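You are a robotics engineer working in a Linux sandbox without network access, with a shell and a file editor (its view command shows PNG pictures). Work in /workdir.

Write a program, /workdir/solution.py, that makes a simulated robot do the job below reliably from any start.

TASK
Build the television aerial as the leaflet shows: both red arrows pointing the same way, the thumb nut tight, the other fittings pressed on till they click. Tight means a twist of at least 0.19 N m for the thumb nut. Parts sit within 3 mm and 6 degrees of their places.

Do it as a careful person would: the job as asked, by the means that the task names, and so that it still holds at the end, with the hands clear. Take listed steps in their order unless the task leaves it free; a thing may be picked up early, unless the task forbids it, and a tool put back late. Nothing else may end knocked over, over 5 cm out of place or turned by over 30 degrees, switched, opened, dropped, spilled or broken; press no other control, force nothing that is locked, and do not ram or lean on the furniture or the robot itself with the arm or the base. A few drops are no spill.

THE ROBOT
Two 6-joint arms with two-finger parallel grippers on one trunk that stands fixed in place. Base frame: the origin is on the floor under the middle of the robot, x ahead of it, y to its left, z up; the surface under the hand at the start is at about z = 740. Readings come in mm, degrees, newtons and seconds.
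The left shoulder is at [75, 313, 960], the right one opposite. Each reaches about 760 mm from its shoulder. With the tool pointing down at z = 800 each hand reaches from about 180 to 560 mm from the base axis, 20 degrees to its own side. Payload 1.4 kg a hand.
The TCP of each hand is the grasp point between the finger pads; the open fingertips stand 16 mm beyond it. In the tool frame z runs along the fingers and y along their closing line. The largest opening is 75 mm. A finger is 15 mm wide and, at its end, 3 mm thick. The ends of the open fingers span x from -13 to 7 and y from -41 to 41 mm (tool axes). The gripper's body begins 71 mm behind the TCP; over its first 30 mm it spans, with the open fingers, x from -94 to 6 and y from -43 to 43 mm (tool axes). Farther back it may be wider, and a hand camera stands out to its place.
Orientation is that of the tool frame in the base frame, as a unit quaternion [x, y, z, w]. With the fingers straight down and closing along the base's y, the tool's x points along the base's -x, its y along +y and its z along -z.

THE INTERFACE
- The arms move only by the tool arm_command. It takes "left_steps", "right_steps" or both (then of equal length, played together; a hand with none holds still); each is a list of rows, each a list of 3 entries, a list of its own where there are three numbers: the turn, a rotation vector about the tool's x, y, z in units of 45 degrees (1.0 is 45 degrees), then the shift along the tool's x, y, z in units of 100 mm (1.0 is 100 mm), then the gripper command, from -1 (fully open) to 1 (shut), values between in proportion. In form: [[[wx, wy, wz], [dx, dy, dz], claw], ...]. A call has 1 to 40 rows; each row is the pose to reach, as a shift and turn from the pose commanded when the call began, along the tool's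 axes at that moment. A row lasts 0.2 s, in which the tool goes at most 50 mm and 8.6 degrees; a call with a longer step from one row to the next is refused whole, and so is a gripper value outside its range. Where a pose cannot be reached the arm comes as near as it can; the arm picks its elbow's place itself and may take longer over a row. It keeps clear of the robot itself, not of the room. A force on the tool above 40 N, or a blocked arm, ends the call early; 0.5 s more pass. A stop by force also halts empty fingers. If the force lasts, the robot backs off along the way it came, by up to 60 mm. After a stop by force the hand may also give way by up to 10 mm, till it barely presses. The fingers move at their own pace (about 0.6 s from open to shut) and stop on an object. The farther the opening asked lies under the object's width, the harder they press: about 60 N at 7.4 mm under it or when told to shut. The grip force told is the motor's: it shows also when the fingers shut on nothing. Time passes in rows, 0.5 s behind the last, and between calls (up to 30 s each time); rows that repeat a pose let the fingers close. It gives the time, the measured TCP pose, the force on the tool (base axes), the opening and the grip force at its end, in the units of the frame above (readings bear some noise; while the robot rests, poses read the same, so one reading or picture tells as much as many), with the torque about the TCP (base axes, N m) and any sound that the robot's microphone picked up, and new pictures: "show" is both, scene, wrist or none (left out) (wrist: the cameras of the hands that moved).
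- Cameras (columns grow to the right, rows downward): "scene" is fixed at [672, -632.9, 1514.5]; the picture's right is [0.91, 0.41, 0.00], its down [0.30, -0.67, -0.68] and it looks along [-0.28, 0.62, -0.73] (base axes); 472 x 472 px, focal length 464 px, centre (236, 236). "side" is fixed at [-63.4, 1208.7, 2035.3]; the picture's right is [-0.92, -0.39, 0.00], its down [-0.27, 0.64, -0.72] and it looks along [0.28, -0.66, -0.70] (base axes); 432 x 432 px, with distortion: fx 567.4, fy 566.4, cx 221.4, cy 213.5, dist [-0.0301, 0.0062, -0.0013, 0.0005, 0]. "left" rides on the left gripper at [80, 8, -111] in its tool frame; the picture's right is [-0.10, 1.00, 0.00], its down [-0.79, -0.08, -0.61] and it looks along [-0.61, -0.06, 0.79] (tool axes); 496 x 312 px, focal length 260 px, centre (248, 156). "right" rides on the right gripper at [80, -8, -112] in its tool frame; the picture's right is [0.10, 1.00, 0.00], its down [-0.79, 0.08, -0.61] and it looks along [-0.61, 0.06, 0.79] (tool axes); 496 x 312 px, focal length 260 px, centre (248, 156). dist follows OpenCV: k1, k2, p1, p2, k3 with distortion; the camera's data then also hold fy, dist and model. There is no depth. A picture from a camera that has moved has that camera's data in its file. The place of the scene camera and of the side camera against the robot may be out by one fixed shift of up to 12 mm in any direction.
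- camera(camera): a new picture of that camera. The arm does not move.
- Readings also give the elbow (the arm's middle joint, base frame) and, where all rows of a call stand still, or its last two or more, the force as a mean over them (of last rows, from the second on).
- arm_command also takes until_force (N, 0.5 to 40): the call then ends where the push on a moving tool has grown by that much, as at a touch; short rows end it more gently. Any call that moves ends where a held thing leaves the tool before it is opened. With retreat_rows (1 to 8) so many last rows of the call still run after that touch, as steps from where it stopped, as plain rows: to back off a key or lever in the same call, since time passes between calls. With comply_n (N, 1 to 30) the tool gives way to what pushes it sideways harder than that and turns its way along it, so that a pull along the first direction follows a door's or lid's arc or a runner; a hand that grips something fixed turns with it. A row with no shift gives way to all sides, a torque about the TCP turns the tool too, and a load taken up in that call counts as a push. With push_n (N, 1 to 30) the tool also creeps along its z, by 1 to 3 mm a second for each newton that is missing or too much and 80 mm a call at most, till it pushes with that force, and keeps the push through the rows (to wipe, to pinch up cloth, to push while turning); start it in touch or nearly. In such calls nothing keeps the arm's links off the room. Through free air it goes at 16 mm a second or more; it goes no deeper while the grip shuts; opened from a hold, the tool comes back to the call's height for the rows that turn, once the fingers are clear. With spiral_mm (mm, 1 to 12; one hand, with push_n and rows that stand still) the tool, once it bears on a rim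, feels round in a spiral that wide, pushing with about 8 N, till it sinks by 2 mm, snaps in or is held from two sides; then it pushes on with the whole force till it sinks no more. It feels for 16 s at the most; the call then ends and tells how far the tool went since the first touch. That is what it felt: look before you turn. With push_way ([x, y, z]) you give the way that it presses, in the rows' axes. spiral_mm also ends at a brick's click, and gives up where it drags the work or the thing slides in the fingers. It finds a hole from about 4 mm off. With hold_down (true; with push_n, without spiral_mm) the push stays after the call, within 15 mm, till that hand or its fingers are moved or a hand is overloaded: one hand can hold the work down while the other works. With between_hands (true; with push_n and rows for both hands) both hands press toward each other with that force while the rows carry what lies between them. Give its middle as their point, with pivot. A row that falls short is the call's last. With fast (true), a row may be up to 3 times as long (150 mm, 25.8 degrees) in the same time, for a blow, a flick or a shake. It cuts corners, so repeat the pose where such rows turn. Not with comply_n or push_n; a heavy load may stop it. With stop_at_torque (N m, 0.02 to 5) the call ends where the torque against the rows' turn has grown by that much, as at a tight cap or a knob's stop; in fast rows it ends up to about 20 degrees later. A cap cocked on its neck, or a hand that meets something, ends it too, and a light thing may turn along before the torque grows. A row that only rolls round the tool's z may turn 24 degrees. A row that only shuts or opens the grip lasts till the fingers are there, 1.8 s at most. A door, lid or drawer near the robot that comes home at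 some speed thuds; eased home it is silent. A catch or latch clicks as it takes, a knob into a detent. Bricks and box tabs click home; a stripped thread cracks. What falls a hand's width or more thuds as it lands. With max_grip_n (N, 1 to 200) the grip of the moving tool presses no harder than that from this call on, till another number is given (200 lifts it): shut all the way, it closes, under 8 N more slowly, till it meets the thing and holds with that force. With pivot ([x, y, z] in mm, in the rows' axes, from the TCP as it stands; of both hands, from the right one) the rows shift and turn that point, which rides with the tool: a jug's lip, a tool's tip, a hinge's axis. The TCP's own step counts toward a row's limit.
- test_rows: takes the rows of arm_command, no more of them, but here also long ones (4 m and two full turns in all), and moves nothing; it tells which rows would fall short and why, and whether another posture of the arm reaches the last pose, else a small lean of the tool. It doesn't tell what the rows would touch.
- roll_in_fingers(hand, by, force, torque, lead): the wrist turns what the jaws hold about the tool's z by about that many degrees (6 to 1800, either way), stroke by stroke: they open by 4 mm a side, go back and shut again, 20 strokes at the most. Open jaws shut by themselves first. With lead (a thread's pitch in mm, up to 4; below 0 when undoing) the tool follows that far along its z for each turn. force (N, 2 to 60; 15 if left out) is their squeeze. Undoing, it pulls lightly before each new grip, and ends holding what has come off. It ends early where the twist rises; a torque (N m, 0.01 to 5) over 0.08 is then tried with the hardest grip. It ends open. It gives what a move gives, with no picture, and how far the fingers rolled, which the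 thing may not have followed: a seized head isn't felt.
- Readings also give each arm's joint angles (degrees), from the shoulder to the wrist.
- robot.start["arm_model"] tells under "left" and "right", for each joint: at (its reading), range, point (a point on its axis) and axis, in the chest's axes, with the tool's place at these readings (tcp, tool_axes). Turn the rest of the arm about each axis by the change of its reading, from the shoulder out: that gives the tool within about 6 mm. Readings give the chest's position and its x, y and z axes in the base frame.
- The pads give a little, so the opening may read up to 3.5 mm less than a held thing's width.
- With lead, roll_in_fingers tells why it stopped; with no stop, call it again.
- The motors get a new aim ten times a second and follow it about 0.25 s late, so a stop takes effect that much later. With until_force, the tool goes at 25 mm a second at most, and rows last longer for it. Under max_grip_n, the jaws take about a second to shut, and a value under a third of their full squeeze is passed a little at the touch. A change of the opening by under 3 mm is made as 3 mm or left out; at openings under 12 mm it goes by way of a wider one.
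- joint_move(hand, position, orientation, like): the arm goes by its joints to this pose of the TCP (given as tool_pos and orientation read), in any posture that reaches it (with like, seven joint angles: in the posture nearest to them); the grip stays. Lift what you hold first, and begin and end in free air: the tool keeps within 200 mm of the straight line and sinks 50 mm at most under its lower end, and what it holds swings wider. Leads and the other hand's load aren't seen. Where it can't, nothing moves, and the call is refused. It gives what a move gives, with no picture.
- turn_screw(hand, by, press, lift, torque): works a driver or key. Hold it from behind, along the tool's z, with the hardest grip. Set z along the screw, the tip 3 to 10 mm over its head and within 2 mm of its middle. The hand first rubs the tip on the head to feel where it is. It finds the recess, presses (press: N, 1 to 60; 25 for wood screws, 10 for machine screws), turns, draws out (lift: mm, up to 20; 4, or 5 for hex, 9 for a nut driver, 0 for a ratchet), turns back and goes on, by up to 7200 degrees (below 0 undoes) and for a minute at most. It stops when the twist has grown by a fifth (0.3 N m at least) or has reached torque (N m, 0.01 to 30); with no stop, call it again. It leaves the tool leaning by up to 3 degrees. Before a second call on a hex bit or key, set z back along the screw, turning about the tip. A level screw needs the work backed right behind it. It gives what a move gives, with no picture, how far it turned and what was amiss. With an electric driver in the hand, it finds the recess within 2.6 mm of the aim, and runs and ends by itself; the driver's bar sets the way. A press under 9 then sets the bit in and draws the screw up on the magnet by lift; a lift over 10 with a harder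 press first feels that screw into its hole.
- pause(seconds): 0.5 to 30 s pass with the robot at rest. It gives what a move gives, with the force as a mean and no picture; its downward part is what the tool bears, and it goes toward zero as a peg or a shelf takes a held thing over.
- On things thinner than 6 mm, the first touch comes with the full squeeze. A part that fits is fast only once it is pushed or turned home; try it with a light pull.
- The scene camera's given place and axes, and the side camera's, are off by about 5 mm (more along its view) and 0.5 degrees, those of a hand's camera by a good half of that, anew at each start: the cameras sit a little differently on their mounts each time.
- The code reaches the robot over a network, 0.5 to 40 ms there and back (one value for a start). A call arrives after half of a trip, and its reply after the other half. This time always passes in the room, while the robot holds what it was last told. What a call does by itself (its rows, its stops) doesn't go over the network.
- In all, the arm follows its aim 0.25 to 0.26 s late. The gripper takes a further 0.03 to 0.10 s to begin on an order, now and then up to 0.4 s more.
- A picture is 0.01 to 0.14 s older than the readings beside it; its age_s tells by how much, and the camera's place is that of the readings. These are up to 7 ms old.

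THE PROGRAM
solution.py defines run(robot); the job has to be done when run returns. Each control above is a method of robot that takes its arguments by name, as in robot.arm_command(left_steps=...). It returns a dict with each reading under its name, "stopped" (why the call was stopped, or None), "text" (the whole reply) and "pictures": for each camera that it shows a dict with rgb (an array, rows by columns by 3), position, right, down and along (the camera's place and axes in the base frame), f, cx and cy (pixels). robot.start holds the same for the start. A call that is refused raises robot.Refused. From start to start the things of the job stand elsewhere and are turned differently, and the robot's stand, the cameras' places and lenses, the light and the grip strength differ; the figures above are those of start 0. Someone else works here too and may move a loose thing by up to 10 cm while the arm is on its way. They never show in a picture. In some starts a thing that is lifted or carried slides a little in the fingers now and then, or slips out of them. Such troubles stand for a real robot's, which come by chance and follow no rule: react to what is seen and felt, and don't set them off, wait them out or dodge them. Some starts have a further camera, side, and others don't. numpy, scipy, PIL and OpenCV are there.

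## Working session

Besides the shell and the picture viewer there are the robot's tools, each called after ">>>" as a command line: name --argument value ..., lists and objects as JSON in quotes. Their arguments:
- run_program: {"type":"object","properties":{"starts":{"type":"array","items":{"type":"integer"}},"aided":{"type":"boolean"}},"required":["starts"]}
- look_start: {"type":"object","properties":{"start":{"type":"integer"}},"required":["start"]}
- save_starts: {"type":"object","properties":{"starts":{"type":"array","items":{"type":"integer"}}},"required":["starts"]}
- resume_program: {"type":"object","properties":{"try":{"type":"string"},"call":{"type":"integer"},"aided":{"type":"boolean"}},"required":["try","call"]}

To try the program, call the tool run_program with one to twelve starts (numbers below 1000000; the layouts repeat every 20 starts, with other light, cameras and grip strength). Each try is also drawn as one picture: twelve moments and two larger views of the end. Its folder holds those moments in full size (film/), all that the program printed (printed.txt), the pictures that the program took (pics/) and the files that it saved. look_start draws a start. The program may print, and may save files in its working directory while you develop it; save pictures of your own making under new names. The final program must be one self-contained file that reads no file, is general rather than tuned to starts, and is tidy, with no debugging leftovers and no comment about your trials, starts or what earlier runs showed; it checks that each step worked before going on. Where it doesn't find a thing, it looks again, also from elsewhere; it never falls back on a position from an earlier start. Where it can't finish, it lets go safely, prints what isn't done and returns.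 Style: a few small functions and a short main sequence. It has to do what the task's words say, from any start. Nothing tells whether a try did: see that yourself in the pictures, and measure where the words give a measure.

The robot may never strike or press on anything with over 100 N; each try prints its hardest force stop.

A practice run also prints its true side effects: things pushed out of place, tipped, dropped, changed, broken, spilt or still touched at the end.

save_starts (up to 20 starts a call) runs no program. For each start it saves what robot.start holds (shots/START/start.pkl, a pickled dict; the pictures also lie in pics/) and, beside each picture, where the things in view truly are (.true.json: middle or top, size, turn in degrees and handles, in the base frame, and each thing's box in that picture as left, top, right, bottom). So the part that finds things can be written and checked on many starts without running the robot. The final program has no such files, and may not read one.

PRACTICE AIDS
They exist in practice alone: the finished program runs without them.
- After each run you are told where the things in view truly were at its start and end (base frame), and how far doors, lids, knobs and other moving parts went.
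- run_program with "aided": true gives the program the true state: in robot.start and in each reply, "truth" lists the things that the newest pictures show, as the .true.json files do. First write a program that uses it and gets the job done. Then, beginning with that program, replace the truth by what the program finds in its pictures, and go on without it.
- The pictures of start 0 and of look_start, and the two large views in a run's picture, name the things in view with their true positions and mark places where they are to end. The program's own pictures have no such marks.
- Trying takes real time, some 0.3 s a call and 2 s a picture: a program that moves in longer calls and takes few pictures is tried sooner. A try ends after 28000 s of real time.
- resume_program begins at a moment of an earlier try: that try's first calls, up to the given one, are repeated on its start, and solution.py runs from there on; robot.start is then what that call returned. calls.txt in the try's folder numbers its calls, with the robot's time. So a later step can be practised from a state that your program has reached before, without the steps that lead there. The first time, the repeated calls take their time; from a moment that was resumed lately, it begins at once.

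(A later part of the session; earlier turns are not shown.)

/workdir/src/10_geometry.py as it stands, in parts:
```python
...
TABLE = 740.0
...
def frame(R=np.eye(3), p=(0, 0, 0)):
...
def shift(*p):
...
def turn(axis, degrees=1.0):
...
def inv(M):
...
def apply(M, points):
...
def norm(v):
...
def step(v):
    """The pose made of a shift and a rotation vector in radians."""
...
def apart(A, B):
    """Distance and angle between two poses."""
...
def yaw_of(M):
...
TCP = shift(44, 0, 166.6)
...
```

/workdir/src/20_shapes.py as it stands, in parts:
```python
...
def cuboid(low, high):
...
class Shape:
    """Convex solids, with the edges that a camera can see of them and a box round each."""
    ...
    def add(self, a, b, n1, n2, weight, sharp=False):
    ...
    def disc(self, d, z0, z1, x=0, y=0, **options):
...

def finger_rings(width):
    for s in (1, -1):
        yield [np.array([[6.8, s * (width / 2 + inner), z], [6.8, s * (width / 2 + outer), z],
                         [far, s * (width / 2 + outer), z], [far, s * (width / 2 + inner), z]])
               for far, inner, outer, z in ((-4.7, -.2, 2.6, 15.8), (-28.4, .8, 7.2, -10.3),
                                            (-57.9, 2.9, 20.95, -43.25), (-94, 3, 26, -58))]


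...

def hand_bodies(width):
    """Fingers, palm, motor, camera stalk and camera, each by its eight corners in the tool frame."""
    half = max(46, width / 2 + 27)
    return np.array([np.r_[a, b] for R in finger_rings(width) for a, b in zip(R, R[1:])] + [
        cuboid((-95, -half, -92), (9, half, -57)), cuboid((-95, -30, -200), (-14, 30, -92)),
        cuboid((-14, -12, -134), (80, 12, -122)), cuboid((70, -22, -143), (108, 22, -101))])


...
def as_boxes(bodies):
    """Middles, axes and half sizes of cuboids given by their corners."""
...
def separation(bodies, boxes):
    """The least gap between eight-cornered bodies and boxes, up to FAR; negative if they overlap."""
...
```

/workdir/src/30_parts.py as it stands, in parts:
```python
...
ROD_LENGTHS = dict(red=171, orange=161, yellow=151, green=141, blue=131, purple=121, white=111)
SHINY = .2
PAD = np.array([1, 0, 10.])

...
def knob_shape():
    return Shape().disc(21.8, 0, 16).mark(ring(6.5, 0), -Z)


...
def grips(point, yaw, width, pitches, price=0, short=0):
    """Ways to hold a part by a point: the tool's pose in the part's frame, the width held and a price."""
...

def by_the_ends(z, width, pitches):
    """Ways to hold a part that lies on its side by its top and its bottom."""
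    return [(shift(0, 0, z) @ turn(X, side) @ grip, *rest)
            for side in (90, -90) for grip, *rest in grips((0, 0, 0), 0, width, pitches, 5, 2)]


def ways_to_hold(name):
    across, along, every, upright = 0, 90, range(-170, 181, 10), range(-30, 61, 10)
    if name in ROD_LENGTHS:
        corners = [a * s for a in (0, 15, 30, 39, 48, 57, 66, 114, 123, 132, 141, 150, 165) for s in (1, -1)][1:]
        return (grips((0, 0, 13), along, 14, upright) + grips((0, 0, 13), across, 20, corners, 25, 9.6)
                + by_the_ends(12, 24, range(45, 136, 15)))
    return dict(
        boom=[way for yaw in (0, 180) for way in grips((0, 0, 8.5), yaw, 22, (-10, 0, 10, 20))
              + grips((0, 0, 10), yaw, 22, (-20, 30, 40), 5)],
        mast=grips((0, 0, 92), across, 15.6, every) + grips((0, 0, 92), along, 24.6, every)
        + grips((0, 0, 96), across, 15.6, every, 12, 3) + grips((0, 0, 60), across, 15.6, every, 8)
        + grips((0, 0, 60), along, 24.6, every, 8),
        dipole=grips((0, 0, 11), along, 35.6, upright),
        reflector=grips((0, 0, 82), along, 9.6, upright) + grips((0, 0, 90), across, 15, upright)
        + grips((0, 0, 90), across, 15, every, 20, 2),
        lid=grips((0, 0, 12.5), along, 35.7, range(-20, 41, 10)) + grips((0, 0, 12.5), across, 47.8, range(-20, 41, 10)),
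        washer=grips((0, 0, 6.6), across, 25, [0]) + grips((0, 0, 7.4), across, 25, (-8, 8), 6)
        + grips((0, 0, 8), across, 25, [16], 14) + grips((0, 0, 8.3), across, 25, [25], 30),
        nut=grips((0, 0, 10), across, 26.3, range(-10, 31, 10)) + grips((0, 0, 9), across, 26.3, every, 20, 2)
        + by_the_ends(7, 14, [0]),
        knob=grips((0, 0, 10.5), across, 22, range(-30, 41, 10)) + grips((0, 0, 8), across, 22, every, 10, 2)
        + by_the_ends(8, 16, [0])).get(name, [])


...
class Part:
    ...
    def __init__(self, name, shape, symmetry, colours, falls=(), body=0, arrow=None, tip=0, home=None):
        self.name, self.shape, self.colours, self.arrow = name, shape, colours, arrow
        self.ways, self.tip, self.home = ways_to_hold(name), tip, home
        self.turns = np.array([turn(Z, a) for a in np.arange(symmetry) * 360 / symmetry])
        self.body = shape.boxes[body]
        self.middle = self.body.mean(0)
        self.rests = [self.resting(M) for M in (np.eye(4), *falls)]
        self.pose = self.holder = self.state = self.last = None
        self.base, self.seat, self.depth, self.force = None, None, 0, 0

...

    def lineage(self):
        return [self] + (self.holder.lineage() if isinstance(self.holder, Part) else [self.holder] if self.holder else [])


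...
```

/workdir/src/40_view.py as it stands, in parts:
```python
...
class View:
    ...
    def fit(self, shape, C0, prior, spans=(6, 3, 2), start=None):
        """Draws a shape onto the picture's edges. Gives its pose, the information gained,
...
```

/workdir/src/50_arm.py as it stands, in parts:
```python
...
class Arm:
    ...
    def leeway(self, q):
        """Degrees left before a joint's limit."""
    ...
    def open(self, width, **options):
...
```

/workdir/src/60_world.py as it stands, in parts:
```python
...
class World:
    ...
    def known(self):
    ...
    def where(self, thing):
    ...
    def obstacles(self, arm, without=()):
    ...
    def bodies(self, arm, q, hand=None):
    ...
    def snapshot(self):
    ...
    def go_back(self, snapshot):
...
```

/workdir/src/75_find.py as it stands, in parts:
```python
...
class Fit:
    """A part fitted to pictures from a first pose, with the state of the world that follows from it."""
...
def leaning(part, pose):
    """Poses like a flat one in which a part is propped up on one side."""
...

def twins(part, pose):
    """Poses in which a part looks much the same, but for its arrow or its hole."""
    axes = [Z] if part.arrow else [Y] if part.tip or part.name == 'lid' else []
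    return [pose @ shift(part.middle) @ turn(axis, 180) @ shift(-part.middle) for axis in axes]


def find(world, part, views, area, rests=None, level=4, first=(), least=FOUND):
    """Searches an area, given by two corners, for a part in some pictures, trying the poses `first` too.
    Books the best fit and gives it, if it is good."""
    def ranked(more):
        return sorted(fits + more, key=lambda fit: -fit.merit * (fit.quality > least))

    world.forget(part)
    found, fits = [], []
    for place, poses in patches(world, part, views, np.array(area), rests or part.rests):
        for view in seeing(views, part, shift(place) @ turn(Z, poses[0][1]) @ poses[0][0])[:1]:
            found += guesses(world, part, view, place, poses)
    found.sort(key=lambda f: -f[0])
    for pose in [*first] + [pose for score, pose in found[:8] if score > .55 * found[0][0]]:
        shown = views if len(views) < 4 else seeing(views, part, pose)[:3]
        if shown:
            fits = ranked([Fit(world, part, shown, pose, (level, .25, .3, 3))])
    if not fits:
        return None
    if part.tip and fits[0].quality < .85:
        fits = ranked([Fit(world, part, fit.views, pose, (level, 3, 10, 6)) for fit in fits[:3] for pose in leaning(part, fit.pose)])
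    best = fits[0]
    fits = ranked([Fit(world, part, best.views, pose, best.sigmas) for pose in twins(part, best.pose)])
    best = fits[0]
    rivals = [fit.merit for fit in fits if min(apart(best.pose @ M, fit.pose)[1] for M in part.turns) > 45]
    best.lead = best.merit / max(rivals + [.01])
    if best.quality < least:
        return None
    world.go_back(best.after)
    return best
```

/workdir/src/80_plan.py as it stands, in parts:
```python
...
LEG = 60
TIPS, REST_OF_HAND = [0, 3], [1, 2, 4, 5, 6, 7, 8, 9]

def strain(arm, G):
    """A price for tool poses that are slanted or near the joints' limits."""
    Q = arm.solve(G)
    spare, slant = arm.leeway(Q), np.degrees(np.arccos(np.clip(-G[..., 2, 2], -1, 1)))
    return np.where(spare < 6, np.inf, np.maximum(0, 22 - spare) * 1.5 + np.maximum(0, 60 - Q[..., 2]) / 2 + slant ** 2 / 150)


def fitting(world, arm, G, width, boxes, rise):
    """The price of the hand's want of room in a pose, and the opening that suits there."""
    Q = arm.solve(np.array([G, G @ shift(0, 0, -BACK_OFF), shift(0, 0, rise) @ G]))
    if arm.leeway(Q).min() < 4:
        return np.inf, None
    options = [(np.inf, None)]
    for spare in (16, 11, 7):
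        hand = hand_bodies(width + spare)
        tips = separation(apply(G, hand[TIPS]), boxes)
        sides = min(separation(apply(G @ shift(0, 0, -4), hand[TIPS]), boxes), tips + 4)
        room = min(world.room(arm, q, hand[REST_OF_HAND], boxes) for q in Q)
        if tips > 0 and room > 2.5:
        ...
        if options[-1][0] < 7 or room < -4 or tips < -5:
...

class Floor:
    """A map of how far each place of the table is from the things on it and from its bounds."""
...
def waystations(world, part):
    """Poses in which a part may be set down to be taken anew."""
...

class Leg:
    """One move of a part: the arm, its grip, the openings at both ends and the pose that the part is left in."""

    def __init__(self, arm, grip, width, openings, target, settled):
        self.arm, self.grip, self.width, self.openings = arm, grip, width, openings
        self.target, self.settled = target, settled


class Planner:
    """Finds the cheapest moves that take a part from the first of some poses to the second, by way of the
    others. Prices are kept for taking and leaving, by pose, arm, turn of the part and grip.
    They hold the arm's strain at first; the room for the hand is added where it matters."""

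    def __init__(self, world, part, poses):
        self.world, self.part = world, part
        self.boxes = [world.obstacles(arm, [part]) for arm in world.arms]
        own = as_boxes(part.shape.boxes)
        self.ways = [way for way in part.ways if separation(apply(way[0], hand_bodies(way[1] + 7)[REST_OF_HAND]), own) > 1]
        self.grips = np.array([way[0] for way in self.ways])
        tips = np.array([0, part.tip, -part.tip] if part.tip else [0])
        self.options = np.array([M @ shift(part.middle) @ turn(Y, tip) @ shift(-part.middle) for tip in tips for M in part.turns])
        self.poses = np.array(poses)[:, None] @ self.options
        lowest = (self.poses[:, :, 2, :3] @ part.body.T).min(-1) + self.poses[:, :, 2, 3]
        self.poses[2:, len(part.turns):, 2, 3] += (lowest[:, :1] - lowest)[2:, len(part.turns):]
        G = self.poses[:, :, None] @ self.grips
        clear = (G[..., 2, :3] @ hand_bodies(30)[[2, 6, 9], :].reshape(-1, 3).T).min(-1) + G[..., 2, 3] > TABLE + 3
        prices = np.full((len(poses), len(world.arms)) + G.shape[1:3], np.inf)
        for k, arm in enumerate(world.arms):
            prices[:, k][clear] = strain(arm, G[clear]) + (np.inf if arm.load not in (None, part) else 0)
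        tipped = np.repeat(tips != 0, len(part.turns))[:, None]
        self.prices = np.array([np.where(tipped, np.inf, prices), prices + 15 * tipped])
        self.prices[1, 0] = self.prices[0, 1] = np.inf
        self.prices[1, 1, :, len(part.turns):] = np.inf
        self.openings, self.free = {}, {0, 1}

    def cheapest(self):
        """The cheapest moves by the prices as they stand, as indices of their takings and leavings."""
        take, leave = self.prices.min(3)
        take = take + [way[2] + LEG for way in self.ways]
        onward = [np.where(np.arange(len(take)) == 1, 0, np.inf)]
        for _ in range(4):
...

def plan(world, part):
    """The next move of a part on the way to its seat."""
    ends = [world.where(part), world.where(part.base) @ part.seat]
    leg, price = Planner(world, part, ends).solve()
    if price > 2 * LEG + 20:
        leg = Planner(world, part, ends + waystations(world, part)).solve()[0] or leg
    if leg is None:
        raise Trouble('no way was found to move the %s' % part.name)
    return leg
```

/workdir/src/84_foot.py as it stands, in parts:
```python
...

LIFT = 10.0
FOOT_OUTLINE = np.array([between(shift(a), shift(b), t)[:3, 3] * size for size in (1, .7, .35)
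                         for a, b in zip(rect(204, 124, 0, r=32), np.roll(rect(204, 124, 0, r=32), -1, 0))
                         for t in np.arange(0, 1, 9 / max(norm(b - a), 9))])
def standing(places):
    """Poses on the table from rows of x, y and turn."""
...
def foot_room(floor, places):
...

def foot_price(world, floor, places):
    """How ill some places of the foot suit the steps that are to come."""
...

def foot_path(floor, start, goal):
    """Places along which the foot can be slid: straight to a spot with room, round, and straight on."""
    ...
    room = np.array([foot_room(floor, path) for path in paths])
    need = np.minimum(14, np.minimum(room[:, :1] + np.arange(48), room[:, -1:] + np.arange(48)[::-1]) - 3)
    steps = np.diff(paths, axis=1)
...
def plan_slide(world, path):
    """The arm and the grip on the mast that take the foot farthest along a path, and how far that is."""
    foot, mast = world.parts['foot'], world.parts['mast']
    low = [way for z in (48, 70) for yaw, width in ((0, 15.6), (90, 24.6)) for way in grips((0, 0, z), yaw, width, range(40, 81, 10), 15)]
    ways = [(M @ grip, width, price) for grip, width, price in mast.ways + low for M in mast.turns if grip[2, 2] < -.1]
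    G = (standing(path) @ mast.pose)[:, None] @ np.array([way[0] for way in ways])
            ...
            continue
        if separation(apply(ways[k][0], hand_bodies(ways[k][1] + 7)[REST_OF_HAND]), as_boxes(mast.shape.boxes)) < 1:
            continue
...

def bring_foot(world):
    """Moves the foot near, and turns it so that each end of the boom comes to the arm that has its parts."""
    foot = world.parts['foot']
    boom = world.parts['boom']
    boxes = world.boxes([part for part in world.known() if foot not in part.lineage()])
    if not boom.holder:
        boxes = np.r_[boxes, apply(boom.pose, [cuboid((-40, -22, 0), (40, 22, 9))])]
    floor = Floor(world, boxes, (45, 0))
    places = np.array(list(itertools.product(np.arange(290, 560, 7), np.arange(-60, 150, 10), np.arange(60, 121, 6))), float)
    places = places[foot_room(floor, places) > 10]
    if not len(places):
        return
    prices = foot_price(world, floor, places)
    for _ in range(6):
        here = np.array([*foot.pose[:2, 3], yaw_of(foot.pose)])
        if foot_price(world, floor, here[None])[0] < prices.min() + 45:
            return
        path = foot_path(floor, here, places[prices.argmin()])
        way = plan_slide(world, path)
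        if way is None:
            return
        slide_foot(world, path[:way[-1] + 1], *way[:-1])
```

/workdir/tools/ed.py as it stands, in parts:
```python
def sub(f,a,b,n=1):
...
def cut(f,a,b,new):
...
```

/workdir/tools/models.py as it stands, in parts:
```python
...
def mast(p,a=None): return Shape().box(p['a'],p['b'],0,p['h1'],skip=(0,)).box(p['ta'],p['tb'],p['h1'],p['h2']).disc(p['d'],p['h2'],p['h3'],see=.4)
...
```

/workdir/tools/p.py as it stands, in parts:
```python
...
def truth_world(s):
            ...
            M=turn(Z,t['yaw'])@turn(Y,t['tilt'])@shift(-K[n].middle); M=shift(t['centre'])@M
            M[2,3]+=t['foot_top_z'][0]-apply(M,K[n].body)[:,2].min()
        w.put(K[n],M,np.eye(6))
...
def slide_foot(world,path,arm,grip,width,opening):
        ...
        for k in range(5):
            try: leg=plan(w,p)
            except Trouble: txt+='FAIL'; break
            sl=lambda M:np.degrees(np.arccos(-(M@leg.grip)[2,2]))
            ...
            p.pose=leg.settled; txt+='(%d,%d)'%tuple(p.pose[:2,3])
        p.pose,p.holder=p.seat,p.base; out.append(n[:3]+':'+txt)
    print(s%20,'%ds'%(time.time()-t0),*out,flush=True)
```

```bash
cd /workdir; cat tools/ed.py; python - <<'E'
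exec(open('/workdir/tools/ed.py').read())
# swept fingers
sub('20','''def finger_rings(width):
    for s in (1, -1):
        yield [np.array([[6.8, s * (width / 2 + inner), z], [6.8, s * (width / 2 + outer), z],
                         [far, s * (width / 2 + outer), z], [far, s * (width / 2 + inner), z]])''','''def finger_rings(width, stroke=0):
    for s in (1, -1):
        yield [np.array([[6.8, s * (width / 2 + inner), z], [6.8, s * ((width + stroke) / 2 + outer), z],
                         [far, s * ((width + stroke) / 2 + outer), z], [far, s * (width / 2 + inner), z]])''')
sub('20','''def hand_bodies(width):
    """Fingers, palm, motor, camera stalk and camera, each by its eight corners in the tool frame."""
    half = max(46, width / 2 + 27)
    return np.array([np.r_[a, b] for R in finger_rings(width) for''','''def hand_bodies(width, stroke=0):
    """Fingers, palm, motor, camera stalk and camera, each by its eight corners in the tool frame.
    The fingers take up all the room that they need to open by `stroke`."""
    half = max(46, (width + stroke) / 2 + 27)
    return np.array([np.r_[a, b] for R in finger_rings(width, stroke) for''')
sub('80','hand = hand_bodies(width + spare)','hand = hand_bodies(width, spare)')
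sub('30','@ grip, *rest)\n            for side in (90, -90) for grip, *rest in grips((0, 0, 0), 0, width, pitches, 5, 2)]','@ grip, *rest)\n            for side in (90, -90) for grip, *rest in grips((0, 0, 0), 0, width, pitches, 5, 3.3)]')
sub('30','by_the_ends(12, 24, range(45, 136, 15))','by_the_ends(12, 24, (50, 56, 65, 77, 90, 103, 115, 124, 130))')
sub('30','Shape().disc(21.8, 0, 16)','Shape().disc(22.2, 0, 16)')
sub('30',"across, 22, range(-30, 41, 10)) + grips((0, 0, 8), across, 22, every","across, 22.4, range(-30, 41, 10)) + grips((0, 0, 8), across, 22.4, every")
sub('30',"self.pose = self.holder = self.state = self.last = None","self.pose = self.holder = self.state = self.last = self.shadow = None\n        self.fitted, self.failures = False, []")
sub('30','''    def lineage(self):''','''    def place(self):
        """Where the part belongs, in the frame of the foot."""
        return self.base.place() @ self.seat if self.base else np.eye(4)

    def lineage(self):''')
sub('80','''def strain(arm, G):
    """A price for tool poses that are slanted or near the joints' limits."""
    Q = arm.solve(G)
    spare, slant = arm.leeway(Q), np.degrees(np.arccos(np.clip(-G[..., 2, 2], -1, 1)))
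    return np.where(spare < 6, np.inf, np.maximum(0, 22 - spare) * 1.5 + np.maximum(0, 60 - Q[..., 2]) / 2 + slant ** 2 / 150)
''','''def strain(arm, G, pressing=False):
    """A price for tool poses that are slanted or near the joints' limits, or in which the wrist is too soft to press."""
    Q = arm.solve(G)
    spare, slant = arm.leeway(Q), np.degrees(np.arccos(np.clip(-G[..., 2, 2], -1, 1)))
    price = np.maximum(0, 22 - spare) * 1.5 + np.maximum(0, 60 - Q[..., 2]) / 2 + slant ** 2 / 150
    if pressing:
        azimuth, pitch = np.radians([Q[..., 0], Q[..., 1:4].sum(-1)])
        lever = norm(G[..., :2, :3] @ TCP[:3, 3] + 74 * np.stack([np.cos(azimuth), np.sin(azimuth)], -1) * np.sin(pitch)[..., None])
        price += np.minimum(np.maximum(0, lever - 70) ** 2 / 60, LEG + 30)
    return np.where(spare < 6, np.inf, price)
''')
cut('80','class Leg:','def plan(world','''class Leg:
    """One move of a part: the arm, its grip, the openings at both ends and the pose that the part is left in."""

    def __init__(self, taking, arm, grip, width, openings, target, settled):
        self.taking, self.arm, self.grip, self.width, self.openings = taking, arm, grip, width, openings
        self.target, self.settled = target, settled


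class Planner:
    """Finds the cheapest moves that take a part from the first of some poses to the second, by way of the
    others. Prices are kept for taking and leaving, by pose, arm, turn of the part and grip.
    They hold the arm's strain at first; the room for the hand is added where it matters."""

    def __init__(self, world, part, poses):
        self.world, self.part = world, part
        self.boxes = [world.obstacles(arm, [part]) for arm in world.arms]
        own = as_boxes(part.shape.boxes)
        self.ways = [way for way in part.ways if separation(apply(way[0], hand_bodies(way[1], 7)[REST_OF_HAND]), own) > 1]
        self.grips = np.array([way[0] for way in self.ways])
        tips = np.array([0, part.tip, -part.tip] if part.tip else [0])
        self.options = np.array([M @ shift(part.middle) @ turn(Y, tip) @ shift(-part.middle) for tip in tips for M in part.turns])
        self.poses = np.array(poses)[:, None] @ self.options
        lowest = (self.poses[:, :, 2, :3] @ part.body.T).min(-1) + self.poses[:, :, 2, 3]
        self.poses[2:, len(part.turns):, 2, 3] += (lowest[:, :1] - lowest)[2:, len(part.turns):]
        G = self.poses[:, :, None] @ self.grips
        clear = (G[..., 2, :3] @ hand_bodies(30)[[2, 6, 9], :].reshape(-1, 3).T).min(-1) + G[..., 2, 3] > TABLE + 3
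        prices = np.full((len(poses), len(world.arms)) + G.shape[1:3], np.inf)
        for k, arm in enumerate(world.arms):
            prices[:, k][clear] = strain(arm, G[clear])
            prices[1, k] = strain(arm, G[1], part.force > 0)
        tipped = np.repeat(tips != 0, len(part.turns))[:, None]
        self.prices = np.array([np.where(tipped, np.inf, prices), prices + 15 * tipped])
        self.prices[1, 0] = self.prices[0, 1] = np.inf
        self.prices[1, 1, :, len(part.turns):] = np.inf
        self.openings, self.free = {}, {0, 1}
        for _, _, arm, _, way in part.failures:
            self.prices[0, 0, arm, :, way] += 25
        if part.holder in world.arms:
            self.prices[0, 0] = np.inf
            self.prices[part.leg.taking], self.openings[part.leg.taking] = 0, None

    def cheapest(self):
        """The cheapest moves by the prices as they stand, as indices of their takings and leavings."""
        take, leave = self.prices.min(3)
        take = take + [way[2] + LEG for way in self.ways]
        onward = [np.where(np.arange(len(take)) == 1, 0, np.inf)]
        for _ in range(4):
            held = (leave + onward[-1][:, None, None]).min(0)
            onward.append(np.minimum(onward[0], (take + held).min((1, 2))))
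        pose, steps = 0, []
        while pose != 1 and onward[-1][pose] < np.inf:
            onward.pop()
            ends = leave + onward[-1][:, None, None]
            arm, way = np.unravel_index((take[pose] + ends.min(0)).argmin(), take[pose].shape)
            for side, pose in enumerate((pose, ends[:, arm, way].argmin())):
                steps.append((side, pose, arm, self.prices[side, pose, arm, :, way].argmin(), way))
        return steps

    def check(self, step):
        side, pose, arm, option, way = step
        if pose not in self.free:
            self.free.add(pose)
            if separation(apply(shift(1.5 * Z) @ self.poses[pose, 0], self.part.shape.boxes), self.boxes[arm]) < 1:
                self.prices[:, pose] = np.inf
                return
        price, self.openings[step] = fitting(self.world, self.world.arms[arm], self.poses[pose, option] @ self.grips[way],
                                             self.ways[way][1], self.boxes[arm], 20 + self.part.depth * (pose < 2))
        self.prices[step] += price

    def solve(self):
        """The first of the cheapest moves and the price of them all."""
        for _ in range(2500):
            steps = self.cheapest()
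            if not steps:
                break
            open_steps = [step for step in steps if step not in self.openings]
            if open_steps:
                self.check(min(open_steps, key=lambda step: step[1]))
                continue
            (_, _, arm, turned, way), (_, pose, _, option, _) = steps[:2]
            back = inv(self.options[turned])
            return (Leg(steps[0], self.world.arms[arm], self.options[turned] @ self.grips[way], self.ways[way][1],
                        [self.openings[step] for step in steps[:2]], self.poses[pose, option] @ back,
                        None if pose == 1 else self.poses[pose, option % len(self.part.turns)] @ back),
                    sum(self.prices[step] + (self.ways[step[4]][2] + LEG) / 2 for step in steps))
        return None, np.inf


''')
sub('30',"self.pose = self.holder = self.state = self.last = self.shadow = None","self.pose = self.holder = self.state = self.last = self.shadow = self.leg = None")
cut('84','def foot_price(','def foot_path(','''def foot_price(world, places):
    """How ill some places of the foot suit the arms in the steps that are to come."""
    total = 0
    for part in world.parts.values():
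        if part.seat is None or part.fitted:
            continue
        ways = [way for way in part.ways if way[0][2, 2] < -.7 and way[1] == part.ways[0][1]]
        holds = part.turns[:, None] @ np.array([way[0] for way in ways])
        seats = (standing(places) @ part.place())[:, None, None] @ holds
        options = []
        for arm in world.arms:
            leave, take = strain(arm, seats, part.force > 0), LEG + 20
            if part.pose is not None and part.pose[2, 2] > .7:
                take = np.minimum(strain(arm, part.pose @ holds).min(0), take)
            elif (part.name in ROD_LENGTHS) == (arm.hand == 'left'):
                take = 0
            if part.name == 'nut':
                take = take + 250 / ((leave < np.inf).sum(1) + 1e-3)
            options.append((leave.min(1) + take + [way[2] for way in ways]).min(1))
        total += np.minimum(np.min(options, 0), 400)
    return total


''')
cut('84','def bring_foot(',None,'''def bring_foot(world):
    """Moves the foot near, and turns it so that each end of the boom comes to the arm that has its parts."""
    foot, boom = world.parts['foot'], world.parts['boom']
    boxes = world.boxes([part for part in world.known() if foot not in part.lineage()])
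    floor = Floor(world, np.r_[boxes, apply(boom.pose, [cuboid((-40, -24, 0), (40, 24, 9))])], (45, 0))
    places = np.array(list(itertools.product(np.arange(290, 540, 10), np.arange(-80, 170, 15), np.arange(42, 139, 12))), float)
    room = foot_room(floor, places)
    places, room = places[room > 12], room[room > 12]
    if not len(places):
        return
    prices = foot_price(world, places) + 4 * np.maximum(0, 22 - room)
    for _ in range(6):
        here = np.array([*foot.pose[:2, 3], yaw_of(foot.pose)])
        if foot_price(world, here[None])[0] < prices.min() + 40:
            return
        path = foot_path(floor, here, places[prices.argmin()])
        way = plan_slide(world, path)
        if way is None:
            return
        slide_foot(world, path[:way[-1] + 1], *way[:-1])
''')
sub('84','''    low = [way for z in (48, 70) for yaw, width in ((0, 15.6), (90, 24.6)) for way in grips((0, 0, z), yaw, width, range(40, 81, 10), 15)]
    ways = [(M @ grip, width, price) for grip, width, price in mast.ways + low for M in mast.turns if grip[2, 2] < -.1]''','''    ways = [(M @ grip, width, price) for grip, width, price in mast.ways for M in mast.turns if grip[2, 2] < -.4]''')
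sub('84','hand_bodies(ways[k][1] + 7)','hand_bodies(ways[k][1], 7)')
sub('84','need = np.minimum(14,','need = np.minimum(22,')
sub('75',"fits = ranked([Fit(world, part, fit.views, pose, (level, 3, 10, 6)) for fit in fits[:3] for pose in leaning(part, fit.pose)])",
"propped = [Fit(world, part, fit.views, pose, (level, 3, 10, 6)) for fit in fits[:3] for pose in leaning(part, fit.pose)]\n        fits = ranked([fit for fit in propped if np.abs(fit.pose[2, :3]).max() < .988 and abs(fit.pose[2, 2]) > .15])")
E
sed -i "s/p.pose,p.holder=p.seat,p.base; out/p.pose,p.holder,p.fitted=p.seat,p.base,True; out/" tools/p.py; time ./par tools/p.py $(seq 20 39) | sort -n
```

```text
def sub(f,a,b,n=1):
    import glob
    f=glob.glob('/workdir/src/%s*.py'%f)[0] if not f.endswith('.py') else f
    s=open(f).read(); assert a in s,(f,a); open(f,'w').write(s.replace(a,b,n))
def cut(f,a,b,new):
    import glob
    f=glob.glob('/workdir/src/%s*.py'%f)[0] if not f.endswith('.py') else f
    s=open(f).read(); i=s.index(a); j=s.index(b,i+1) if b else len(s); open(f,'w').write(s[:i]+new+s[j:])
0 10s mas:R10>10 R20(440,10,66) kno:R23>10 boo:L10>10 was:R0>0(337,51)L8>8 nut:R20>20 dip:R0>0 ref:R20>20 lid:R0>0 red:L20>20 ora:L20>20 yel:L20>20 gre:L0>0(363,133)L41>33y(361,163)L10>10 blu:L10>10 pur:L10>10 whi:L41>24y(373,387)L33>42y(373,399)L20>20
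1 3s mas:L40>40 kno:L20>20 boo:L10>10 was:L25>25 nut:L40>40 dip:R29>29 ref:R29>29 lid:FAIL red:L41>33y(407,250)L29>29 ora:L29>29y yel:L20>20 gre:L10>10 blu:L10>10 pur:L10>10 whi:FAIL
2 8s mas:R30>29 L29(480,45,44) L20(440,25,66) kno:R0>0 boo:L10>10 was:R15>15 nut:R10>10 dip:R0>0 ref:R20>20 lid:R0>0 red:L20>20 ora:L20>20 yel:L10>10 gre:L13>13(398,256)L41>33y(375,198)L10>10 blu:L10>10 pur:L10>10 whi:L42>33y(383,366)L10>10
3 10s mas:R0>0 L0(350,25,66) kno:R0>0 boo:L0>0 was:R0>0 nut:R10>10 dip:R0>0 ref:R10>10 lid:R0>0 red:L10>10 ora:L10>10 yel:L13>13(427,271)L41>33y(280,385)L10>10 gre:L0>0 blu:L0>0 pur:L10>10 whi:L20>20
4 9s mas:R10>10 L0(360,10,-306) kno:R10>10 boo:L0>0 was:R8>8 nut:R10>10 dip:R0>0 ref:R10>10 lid:FAIL red:L24>50y(310,481)L10>10 ora:L10>10 yel:L32>42y(322,181)L10>10 gre:L13>13(424,375)L41>33y(414,445)L10>10 blu:L20>20 pur:L29>29 whi:L24>24y(316,439)L42>48y
5 7s mas:R10>10 R10(400,-20,66) kno:R3>29 boo:L10>10 was:R0>0 nut:R10>10 dip:R10>10 ref:R10>10 lid:R0>0 red:L20>20 ora:L20>20 yel:L10>10 gre:L10>10 blu:L24>50y(316,297)L10>10 pur:L10>10 whi:L0>0(396,357)L32>42y(384,357)L10>10
6 7s mas:L30>29 L10(400,25,66) kno:R40>29(330,-284)R0>0 boo:L10>10 was:R8>8 nut:R20>20 dip:R0>0 ref:R10>10 lid:R10>10(350,-292)R0>0 red:L10>10 ora:L10>10 yel:L10>10 gre:L10>10 blu:L10>10 pur:L10>10 whi:L45>24y(300,448)L42>48y
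7 8s mas:R40>40 L20(450,10,78) kno:R40>29(443,-164)R0>0 boo:L10>10 was:R8>8 nut:R20>20 dip:R10>10 ref:R20>20 lid:R0>0 red:L29>29 ora:L20>20 yel:L33>42y(355,263)L20>20 gre:L20>20 blu:L2>17y(361,282)L42>48y pur:L10>10 whi:L32>42y(387,331)L10>10
8 4s mas:R10>10 L0(320,25,90) kno:R21>30 boo:R0>0 was:R0>0 nut:R0>0 dip:R0>0 ref:R10>10 lid:R0>0(390,-308)R0>0 red:L10>10 ora:L10>10 yel:L0>0 gre:L0>0 blu:L30>30y pur:L0>0 whi:L2>50y(334,323)L0>0
9 4s mas:R10>10 kno:R10>10 boo:L0>0 was:R15>15 nut:R20>20 dip:R0>0 ref:R10>10 lid:R0>0 red:L10>10 ora:FAIL yel:L0>0y gre:L20>20 blu:L33>42y(337,305)L29>29 pur:L41>33y(385,305)L39>39y whi:FAIL
10 4s mas:R0>0 R0(360,-5,54) kno:R10>10 boo:L0>0 was:R0>0 nut:R0>0 dip:R0>0 ref:R10>10 lid:R0>0 red:L10>10 ora:L10>10 yel:L10>10 gre:L10>10 blu:L14>14y pur:L29>29 whi:L21>24y(330,349)L42>48y
11 3s mas:L40>40 L29(500,75,47) L20(460,-5,78) kno:R0>0 boo:L10>10 was:R8>8 nut:R20>20 dip:R10>10 ref:R20>20 lid:R0>0 red:L29>29 ora:L29>29 yel:L20>20 gre:L20>20 blu:L10>10 pur:L10>10 whi:L34>34(398,345)L41>33y(387,339)L10>10
12 3s mas:R10>10 L20(390,25,66) kno:R0>0 boo:L10>10 was:R0>0 nut:R10>10 dip:R0>0 ref:R10>10 lid:R0>0 red:L10>10 ora:L10>10 yel:L10>10 gre:L10>10 blu:L10>10 pur:L20>20 whi:L0>0(345,328)L42>48y
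13 2s mas:R30>29 L29(440,25,66) kno:R0>0 boo:L0>0 was:R15>15 nut:R20>20 dip:R10>10 ref:R20>20 lid:R0>0 red:L20>20 ora:L40>40 yel:L10>10 gre:L19>19(373,199)L10>10 blu:L10>10 pur:L20>20 whi:FAIL
14 5s mas:L40>40 L20(460,25,78) kno:R23>10 boo:L10>10 was:R25>25 nut:R20>20 dip:R10>10 ref:R20>20 lid:FAIL red:L29>29 ora:L20>20 yel:L20>20 gre:L10>10 blu:L10>10 pur:L10>10 whi:L25>25(393,372)L32>42y(378,422)L10>10
15 7s mas:R0>0(429,-87)L29>29 L29(480,10,78) kno:R0>0 boo:L10>10 was:R25>25 nut:R29>29 dip:R10>10 ref:R29>29 lid:FAIL red:L29>29 ora:L37>45y(399,170)L24>50y(385,68)R20>20 yel:L20>20 gre:L0>0(431,350)L41>33y(421,356)L20>20 blu:L24>50y(413,288)L20>20 pur:L20>20 whi:L24>24y(373,372)L33>42y(413,288)L20>20
16 4s mas:L40>40 L20(440,25,66) kno:R0>0 boo:L10>10 was:R16>15 nut:R20>20 dip:R0>0 ref:R20>20 lid:R0>0 red:L20>20 ora:L20>20 yel:L10>10 gre:L10>10 blu:L10>10 pur:L10>10 whi:L24>24y(341,139)L33>42y(383,237)L20>20
17 5s mas:R10>10 R10(480,-70,-255) R20(440,10,78) kno:R0>0 boo:L10>10 was:R16>15 nut:R20>20 dip:R10>10 ref:R20>20 lid:R0>0 red:L29>29 ora:L0>0(342,231)R41>33y(374,-396)R10>10 yel:L24>50y(374,315)L10>10 gre:L20>20 blu:L19>0(374,303)L42>48y pur:L20>20 whi:L15>15y
18 5s mas:R0>0 L10(350,25,66) kno:R29>29 boo:L10>10 was:R0>0 nut:R10>10 dip:R0>0 ref:R10>10 lid:R0>0 red:L10>10 ora:L10>10 yel:L0>0 gre:L0>0 blu:L14>14y pur:L10>10 whi:L20>20
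19 11s mas:R10>10 L0(360,-20,54) kno:R18>30(255,-124)L0>0 boo:FAIL was:R0>0 nut:R0>0 dip:R0>0 ref:R10>10 lid:R0>0 red:L10>10 ora:L10>10 yel:L10>10 gre:L10>10 blu:L23>23y(325,350)L32>42y(407,323)L20>20 pur:L0>0(383,223)L32>42y(387,307)L29>29 whi:L29>29
real	1m9.299s
user	2m10.252s
sys	0m4.952s
```

```bash
cd /workdir; python - <<'E'
exec(open('/workdir/tools/ed.py').read())
sub('75',"fits = ranked([fit for fit in propped if np.abs(fit.pose[2, :3]).max() < .988 and abs(fit.pose[2, 2]) > .15])","fits = ranked([fit for fit in propped if not flat(part, fit.pose)])")
sub('75','def twins(part, pose):','''def flat(part, pose):
    """Whether a pose is within a few degrees of one in which a part rests."""
    return np.abs((pose @ part.turns)[:, 2, :3]).max() > .986


def twins(part, pose):''')
E
cat > tools/q.py <<'E'
exec(open('/workdir/tools/p.py').read().split("if __name__")[0])
def why(s,name,side,hand):
    global out
    w,th=truth_world(s); K=w.parts; out=[]
    for n in ['mast','foot','knob','boom','washer','nut','dipole','reflector','lid',*ROD_LENGTHS]:
        p=K[n]
        if n=='foot': bring_foot(w); continue
        if n==name: break
        p.pose,p.holder,p.fitted=p.seat,p.base,True
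    P=Planner(w,p,[w.where(p),w.where(p.base)@p.seat]+waystations(w,p)); print(s,name,p.pose[:3,3],'y%d'%yaw_of(p.pose),p.pose[:3,2],'foot',K['foot'].pose[:2,3],round(yaw_of(K['foot'].pose)),P.prices.shape)
    pose=side; n=0
    for arm,o,k in sorted(np.argwhere(P.prices[side,pose]<1e3),key=lambda i:P.prices[side,pose][tuple(i)]):
        a=w.arms[arm]; G=P.poses[pose,o]@P.grips[k]; wd=P.ways[k][1]; Q=a.solve(np.array([G,G@shift(0,0,-45),shift(0,0,26)@G])); h=hand_bodies(wd,7)
        if a.hand[0] in hand and n<7: n+=1; print('  ',side,a.hand[0],wd,G[:3,2].round(1),round(P.prices[side,pose,arm,o,k]),np.round(fitting(w,a,G,wd,P.boxes[arm],26)[0]),'lee%.0f'%a.leeway(Q).min(),np.array([separation(B[None],P.boxes[arm]) for B in w.bodies(a,Q[0],h)]).round().astype(int))
    print(P.solve()[1],len(P.openings))
for arg in sys.argv[1:]:
    s,n,side,hand=arg.split(':'); why(int(s),n,int(side),hand)
E
./par tools/q.py 21:lid:0:r 24:lid:0:r 34:lid:0:r 35:lid:0:r 21:white:0:l 29:orange:0:l 33:white:0:l 39:boom:0:lr | sed 's/  */ /g'
```

```text
21 lid [ 449. -263. 748.] y0 [0. 0. 1.] foot [505. 102.] 85 (2, 98, 2, 2, 14)
 0 r 35.7 [ 0. 0. -1.] 0 0.0 lee40 [ 7 33 40 7 33 40 40 40 40 40 40 40]
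 0 r 47.8 [ 0. 0. -1.] 0 0.0 lee34 [ 7 33 40 7 33 40 40 40 40 40 40 40]
 0 r 35.7 [-0. -0. -1.] 0 0.0 lee29 [ 7 33 40 7 33 40 40 40 40 40 40 40]
 0 r 35.7 [-0. -0.2 -1. ] 1 0.0 lee37 [ 6 27 40 6 27 40 40 40 40 40 40 40]
 0 r 35.7 [ 0. 0.2 -1. ] 1 0.0 lee34 [ 6 31 40 6 31 40 40 40 40 40 40 40]
 0 r 47.8 [-0.2 0. -1. ] 1 0.0 lee16 [ 6 27 40 6 27 40 40 40 40 40 40 40]
 0 r 47.8 [ 0.2 0. -1. ] 1 0.0 lee51 [ 6 31 40 6 31 40 40 40 40 40 40 40]
inf 14
34 lid [ 385. -320. 748.] y-1 [0. 0. 1.] foot [460. 25.] 78 (2, 98, 2, 2, 14)
 0 r 35.7 [ 0. 0. -1.] 0 0.0 lee33 [ 7 33 40 7 33 40 40 40 40 40 40 40]
 0 r 47.8 [ 0. -0. -1.] 0 0.0 lee43 [ 7 33 40 7 33 40 40 40 40 40 40 40]
 0 r 35.7 [-0. -0. -1.] 0 0.0 lee38 [ 7 33 40 7 33 40 40 40 40 40 40 40]
 0 r 35.7 [-0. -0.2 -1. ] 1 0.0 lee39 [ 6 27 40 6 27 40 40 36 40 40 33 40]
 0 r 35.7 [ 0. 0.2 -1. ] 1 0.0 lee26 [ 6 31 40 6 31 40 40 40 40 40 40 40]
 0 r 47.8 [-0.2 0. -1. ] 1 0.0 lee28 [ 6 27 40 6 27 40 40 40 40 40 40 40]
 0 r 47.8 [ 0.2 -0. -1. ] 1 0.0 lee55 [ 6 31 40 6 31 40 40 40 40 40 40 40]
inf 26
21 white [645.29 464.19 743. ] y-50 [ 0.64 -0.77 0. ] foot [505. 102.] 85 (2, 386, 2, 6, 53)
 0 l 24 [ 0.5 0.4 -0.8] 11 inf lee25 [-3 7 30 -3 15 16 11 27 40 14 1 40]
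 0 l 24 [ 0.4 0.4 -0.8] 33 inf lee9 [ -2 10 34 -2 17 16 11 27 40 30 -14 40]
inf 2
33 white [577.8 236. 751.14] y180 [ 0.93 0. -0.36] foot [440. 25.] 66 (2, 386, 2, 6, 53)
 0 l 20 [ 0.4 0. -0.9] 3 inf lee30 [ 3 20 40 3 21 2 1 14 14 26 -13 40]
 0 l 20 [ 0.5 0. -0.9] 6 inf lee49 [ 2 17 40 2 20 20 15 6 14 35 12 40]
 0 l 20 [ 0.6 0. -0.8] 10 inf lee63 [ 1 14 39 1 18 38 13 -4 14 20 10 40]
inf 3
24 lid [ 322. -190. 748.] y177 [0. 0. 1.] foot [360. 10.] 54 (2, 98, 2, 2, 14)
 0 r 35.7 [ 0. 0. -1.] 0 inf lee49 [ 3 19 29 7 33 40 -5 -25 -3 40 -12 24]
 0 r 47.8 [ 0. -0. -1.] 0 inf lee48 [ 7 19 40 7 33 40 17 -6 -3 13 -8 24]
 0 r 35.7 [-0. -0.2 -1. ] 1 inf lee43 [ 0 13 37 6 27 33 5 -39 -5 34 3 38]
 0 r 35.7 [ 0. 0.2 -1. ] 1 inf lee44 [ 5 22 14 6 31 40 -8 -36 5 40 -40 29]
 0 r 47.8 [-0.2 0. -1. ] 1 inf lee36 [ 6 23 40 6 27 40 18 -2 -9 8 12 40]
 0 r 47.8 [ 0.2 -0. -1. ] 1 inf lee44 [ 6 17 40 6 31 40 9 -34 -1 21 -37 29]
 0 r 35.7 [ 0. 0.3 -0.9] 3 inf lee23 [ 5 22 40 5 22 40 27 40 -5 -7 40 40]
inf 22
35 lid [ 452. -349. 748.] y171 [0. 0. 1.] foot [480. 10.] 78 (2, 98, 2, 2, 14)
 0 r 35.7 [-0. -0. -1.] 0 0.0 lee33 [ 7 33 40 7 30 40 40 40 40 40 40 40]
 0 r 35.7 [ 0. 0. -1.] 0 0.0 lee36 [ 7 30 40 7 33 40 40 40 40 40 40 40]
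 0 r 47.8 [ 0. -0. -1.] 0 0.0 lee33 [ 7 33 40 7 33 40 40 40 40 40 40 40]
 0 r 35.7 [ 0. 0.2 -1. ] 1 0.0 lee37 [ 6 27 40 6 27 40 40 40 40 40 40 40]
 0 r 35.7 [-0. -0.2 -1. ] 1 0.0 lee27 [ 6 31 40 6 31 40 40 40 40 38 40 40]
 0 r 35.7 [-0. -0.2 -1. ] 1 0.0 lee38 [ 6 27 40 6 27 40 40 40 40 40 40 40]
 0 r 35.7 [ 0. 0.2 -1. ] 1 0.0 lee31 [ 6 31 40 6 31 40 40 40 40 40 40 40]
inf 22
29 orange [480.33 325.75 757.13] y176 [ 0.89 -0.06 -0.45] foot [390. 62.] 48 (2, 386, 2, 6, 53)
 0 l 20 [-0.1 0. -1. ] 0 inf lee19 [ 7 17 40 7 -5 -12 -19 -4 34 40 -2 -5]
 0 l 20 [ 0.1 -0. -1. ] 0 inf lee38 [ 6 13 40 6 5 -12 -18 -2 40 40 2 -1]
 0 l 20 [ 0.3 -0. -1. ] 1 inf lee54 [ 5 10 38 5 9 -11 -16 -1 40 40 6 36]
 0 l 20 [ 0.4 -0. -0.9] 4 inf lee64 [ 4 5 34 4 7 1 0 14 40 40 10 40]
 0 l 20 [ 0.5 -0. -0.8] 7 inf lee51 [ 1 1 29 3 6 19 18 37 40 39 16 40]
 0 l 20 [ 0.7 -0.1 -0.7] 15 inf lee32 [-5 -4 23 2 4 23 35 40 35 4 40 40]
inf 6
39 boom [202.74 -37.01 740. ] y-85 [0. 0. 1.] foot [360. -20.] 54 (2, 182, 2, 1, 14)
 0 l 22 [ 0. -0. -1.] 0 inf lee40 [ 3 24 33 3 14 9 3 21 31 18 40 40]
 0 r 22 [-0. 0. -1.] 0 inf lee49 [ 3 9 1 3 29 34 -4 11 36 34 40 40]
 0 l 22 [-0. 0.2 -1. ] 1 inf lee24 [ 2 22 29 2 15 10 4 23 40 29 40 40]
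 0 l 22 [ 0. -0.2 -1. ] 1 inf lee56 [ 2 26 40 2 13 8 2 20 29 17 40 40]
 0 r 22 [ 0. -0.2 -1. ] 1 inf lee37 [ 2 9 0 2 23 40 -6 10 35 32 35 40]
 0 r 22 [-0. 0.2 -1. ] 1 inf lee48 [ 2 10 2 2 27 32 -3 18 40 35 40 40]
 0 r 22 [ 0. -0.3 -0.9] 3 inf lee24 [ 3 8 0 3 19 40 -7 8 33 31 20 40]
inf 14
```

```bash
cd /workdir; python - <<'E'
exec(open('/workdir/tools/ed.py').read())
sub('30','def by_the_ends(','''def shallow(z, yaw, width, pitches):
    """Ways to hold a flat part with the fingertips no lower than z."""
    return [way for pitch in pitches for way in grips(
        (0, 0, z + 5.75 * (np.cos(np.radians(pitch)) + abs(np.sin(np.radians(pitch))))), yaw, width, [pitch], pitch ** 2 / 6 / width)]


def by_the_ends(''')
cut('30',"        lid=grips(","        nut=grips(",'''        lid=shallow(7, along, 35.7, range(-20, 41, 10)) + shallow(7, across, 47.8, range(-20, 41, 10)),
        washer=shallow(.8, across, 25, (0, -8, 8, 16, 24, 32)),
''')
sub('30','yaw, width, [pitch], pitch ** 2 / 6 / width)]','yaw, width, [pitch], (pitch / width * 5) ** 2)]')
cut('30',"        boom=[way","        mast=grips(","        boom=shallow(2.7, across, 22, range(-20, 41, 10)) + shallow(2.7, 180, 22, range(-20, 41, 10)),\n")
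cut('80','def plan(world',None,'''def plan(world, part):
    """The next move of a part on the way to its seat, if there is one, and the price of the whole way."""
    ends = [world.where(part), world.where(part.base) @ part.seat]
    leg, price = Planner(world, part, ends).solve()
    if price > 2 * LEG + 20:
        return min((leg, price), Planner(world, part, ends + waystations(world, part)).solve(), key=lambda plan: plan[1])
    return leg, price
''')
cut('84','def bring_foot(',None,'''def rehearse(world, place, enough):
    """The price of all the moves that are to come, with the foot at a place."""
    before, total = world.snapshot(), 0
    world.parts['foot'].pose = standing(place)
    for part in map(world.parts.get, ORDER):
        if not part.fitted and part.pose is not None and total < enough:
            total += min(plan(world, part)[1], HOPELESS)
        part.pose, part.holder = part.seat, part.base
    world.go_back(before)
    return total


def choose_place(world, floor, here):
    """The place for the foot from which the rest of the job is easiest; it may be the present one."""
    places = np.array(list(itertools.product(np.arange(290, 540, 10), np.arange(-80, 170, 15), np.arange(42, 139, 12))), float)
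    places = np.r_[[here], places[foot_room(floor, places) > 14]]
    extras = np.r_[-40, 4 * np.maximum(0, 24 - foot_room(floor, places[1:]))]
    prices, best, chosen = foot_price(world, places) + extras, np.inf, here
    for count in range(16):
        k = prices.argmin()
        if prices[k] == np.inf or count >= 4 and best < HOPELESS:
            break
        total = rehearse(world, places[k], best - extras[k]) + extras[k] + foot_price(world, places[k:k + 1])[0] / 2
        if total < best:
            best, chosen = total, places[k]
        prices[1:][norm((places[1:] - places[k]) * (1, 1, 2)) < 45] = prices[k] = np.inf
    return chosen


def bring_foot(world):
    """Moves the foot near, and turns it so that each end of the boom comes to the arm that has its parts."""
    foot, boom = world.parts['foot'], world.parts['boom']
    boxes = world.boxes([part for part in world.known() if foot not in part.lineage()])
    floor = Floor(world, np.r_[boxes, apply(boom.pose, [cuboid((-40, -24, 0), (40, 24, 9))])], (45, 0))
    goal = None
    for _ in range(6):
        here = np.array([*foot.pose[:2, 3], yaw_of(foot.pose)])
        goal = choose_place(world, floor, here) if goal is None else goal
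        if np.less(apart(standing(here), standing(goal)), (14, 6)).all():
            return
        path = foot_path(floor, here, goal)
        way = plan_slide(world, path)
        if way is None:
            return
        slide_foot(world, path[:way[-1] + 1], *way[:-1])
''')
sub('84','LIFT = 10.0\n','LIFT = 10.0\nHOPELESS = 1e4\n')
sub('30',"SHINY = .2\n","ORDER = ('mast', 'knob', 'boom', 'washer', 'nut', 'dipole', 'reflector', 'lid', *ROD_LENGTHS)\nSHINY = .2\n")
sub('tools/p.py'.join(['/workdir/','']),"M[2,3]+=t['foot_top_z'][0]-apply(M,K[n].body)[:,2].min()","M[2,3]+=max(0,740-apply(M,K[n].body)[:,2].min())")
sub('/workdir/tools/p.py',"""try: leg=plan(w,p)
            except Trouble: txt+='FAIL'; break""","""leg=plan(w,p)[0]
            if not leg: txt+='FAIL'; break""")
E
time ./par tools/p.py $(seq 20 39) | sort -n | sed -E 's/ [a-z]{3}:[LR](0|10|20|8)>(0|10|20|19|8)y? / /g; s/ [a-z]{3}:[LR](0|10|20|8)>(0|10|20|19|8)y?( |$)/ /g; s/ [a-z]{3}:[LR](0|10|20|8)>(0|10|20|19|8)y?( |$)/ /g; s/ [a-z]{3}:[LR](0|10|20|8)>(0|10|20|19|8)y?( |$)/ /g'
```

```text
0 17s R20(440,25,66) kno:R22>10 was:R15>15 gre:L0>0(384,397)L41>33y(329,255)L10>10 whi:L41>24y(373,387)L33>42y(373,399)L10>10
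1 33s mas:L40>40 L20(490,25,78) was:R24>24 nut:R29>29 ref:R29>29 red:L41>33y(415,250)L29>29 ora:L29>29 whi:FAIL
2 17s mas:R30>29 L29(470,25,42) L20(430,25,78) was:R15>15 gre:L13>13(345,296)L33>57y whi:L42>33y(383,366)L10>10
3 25s L0(360,25,66) yel:L0>0(272,149)L41>33y(276,377)L10>10 
4 29s L0(350,85,-294) red:L24>50y(310,481)L10>10 yel:L32>42y(282,453)L0>0 gre:L13>13(424,451)L41>33y(414,445)L0>0 whi:L24>24y(260,443)L42>48y
5 19s R10(410,40,66) kno:R3>29 was:R15>15 blu:L24>50y(316,297)L10>10 whi:L13>13(328,345)L42>48y
6 27s mas:L30>29 L10(400,85,66) kno:R40>29(330,-284)R0>0 was:L16>15 whi:L45>24y(300,448)L42>48y
7 21s mas:R40>40 L20(450,10,78) kno:R40>29(443,-164)R0>0 red:L29>29 yel:L33>42y(355,263)L20>20 blu:L2>17y(361,282)L42>48y whi:L32>42y(387,331)L10>10
8 11s L0(330,25,90) kno:R21>30 blu:L30>30y whi:L2>50y(334,323)L0>0
9 39s L0(360,40,66) was:R7>7 ora:FAIL blu:L33>42y(337,305)L10>10 pur:L41>33y(385,305)L20>20 
10 12s R0(370,-5,54) blu:L14>14y pur:L29>29 whi:L21>24y(330,349)L42>48y
11 9s mas:L40>40 L10(484,74,78) L20(460,25,78) was:R24>24 red:L29>29 whi:L34>34(398,345)L41>33y(387,339)L10>10
12 12s L20(400,10,54) pur:L29>29 whi:L0>0(345,328)L42>48y
13 10s mas:R30>29 L29(440,-20,66) red:L29>29 whi:L30>36y(347,272)L33>42y(377,219)L20>20
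14 14s mas:L40>40 L10(460,55,78) kno:R23>10 was:R24>24 nut:R30>29 whi:L25>25(393,372)L32>42y(378,422)L10>10
15 19s mas:R0>0(429,-87)L29>29 L29(480,10,78) was:R24>24 nut:R29>29 ref:R29>29 red:L29>29 ora:L37>45y(399,170)L24>50y(385,68)R20>20 gre:L0>0(431,350)L41>33y(421,356)L20>20 blu:L24>50y(413,288)L20>20 whi:L24>24y(373,372)L33>42y(413,288)L20>20
16 8s mas:L40>40 L20(440,70,66) was:R24>24 nut:R29>29 whi:L24>24y(369,459)L42>48y
17 21s R10(480,-70,-255) R20(440,10,78) was:R16>15 red:L29>29 ora:L13>13(352,101)R24>50y(374,-396)R10>10 yel:L24>50y(374,315)L10>10 blu:L19>0(374,303)L42>48y whi:L15>15y
18 17s L10(350,25,66) kno:R29>29 blu:L14>14y 
19 129s L0(360,-5,78) kno:R18>30(267,-140)R0>0 boo:FAIL blu:L23>23y(271,299)L42>48y pur:L0>0(275,299)L42>48y 
real	5m34.084s
user	8m12.350s
sys	0m10.204s
```

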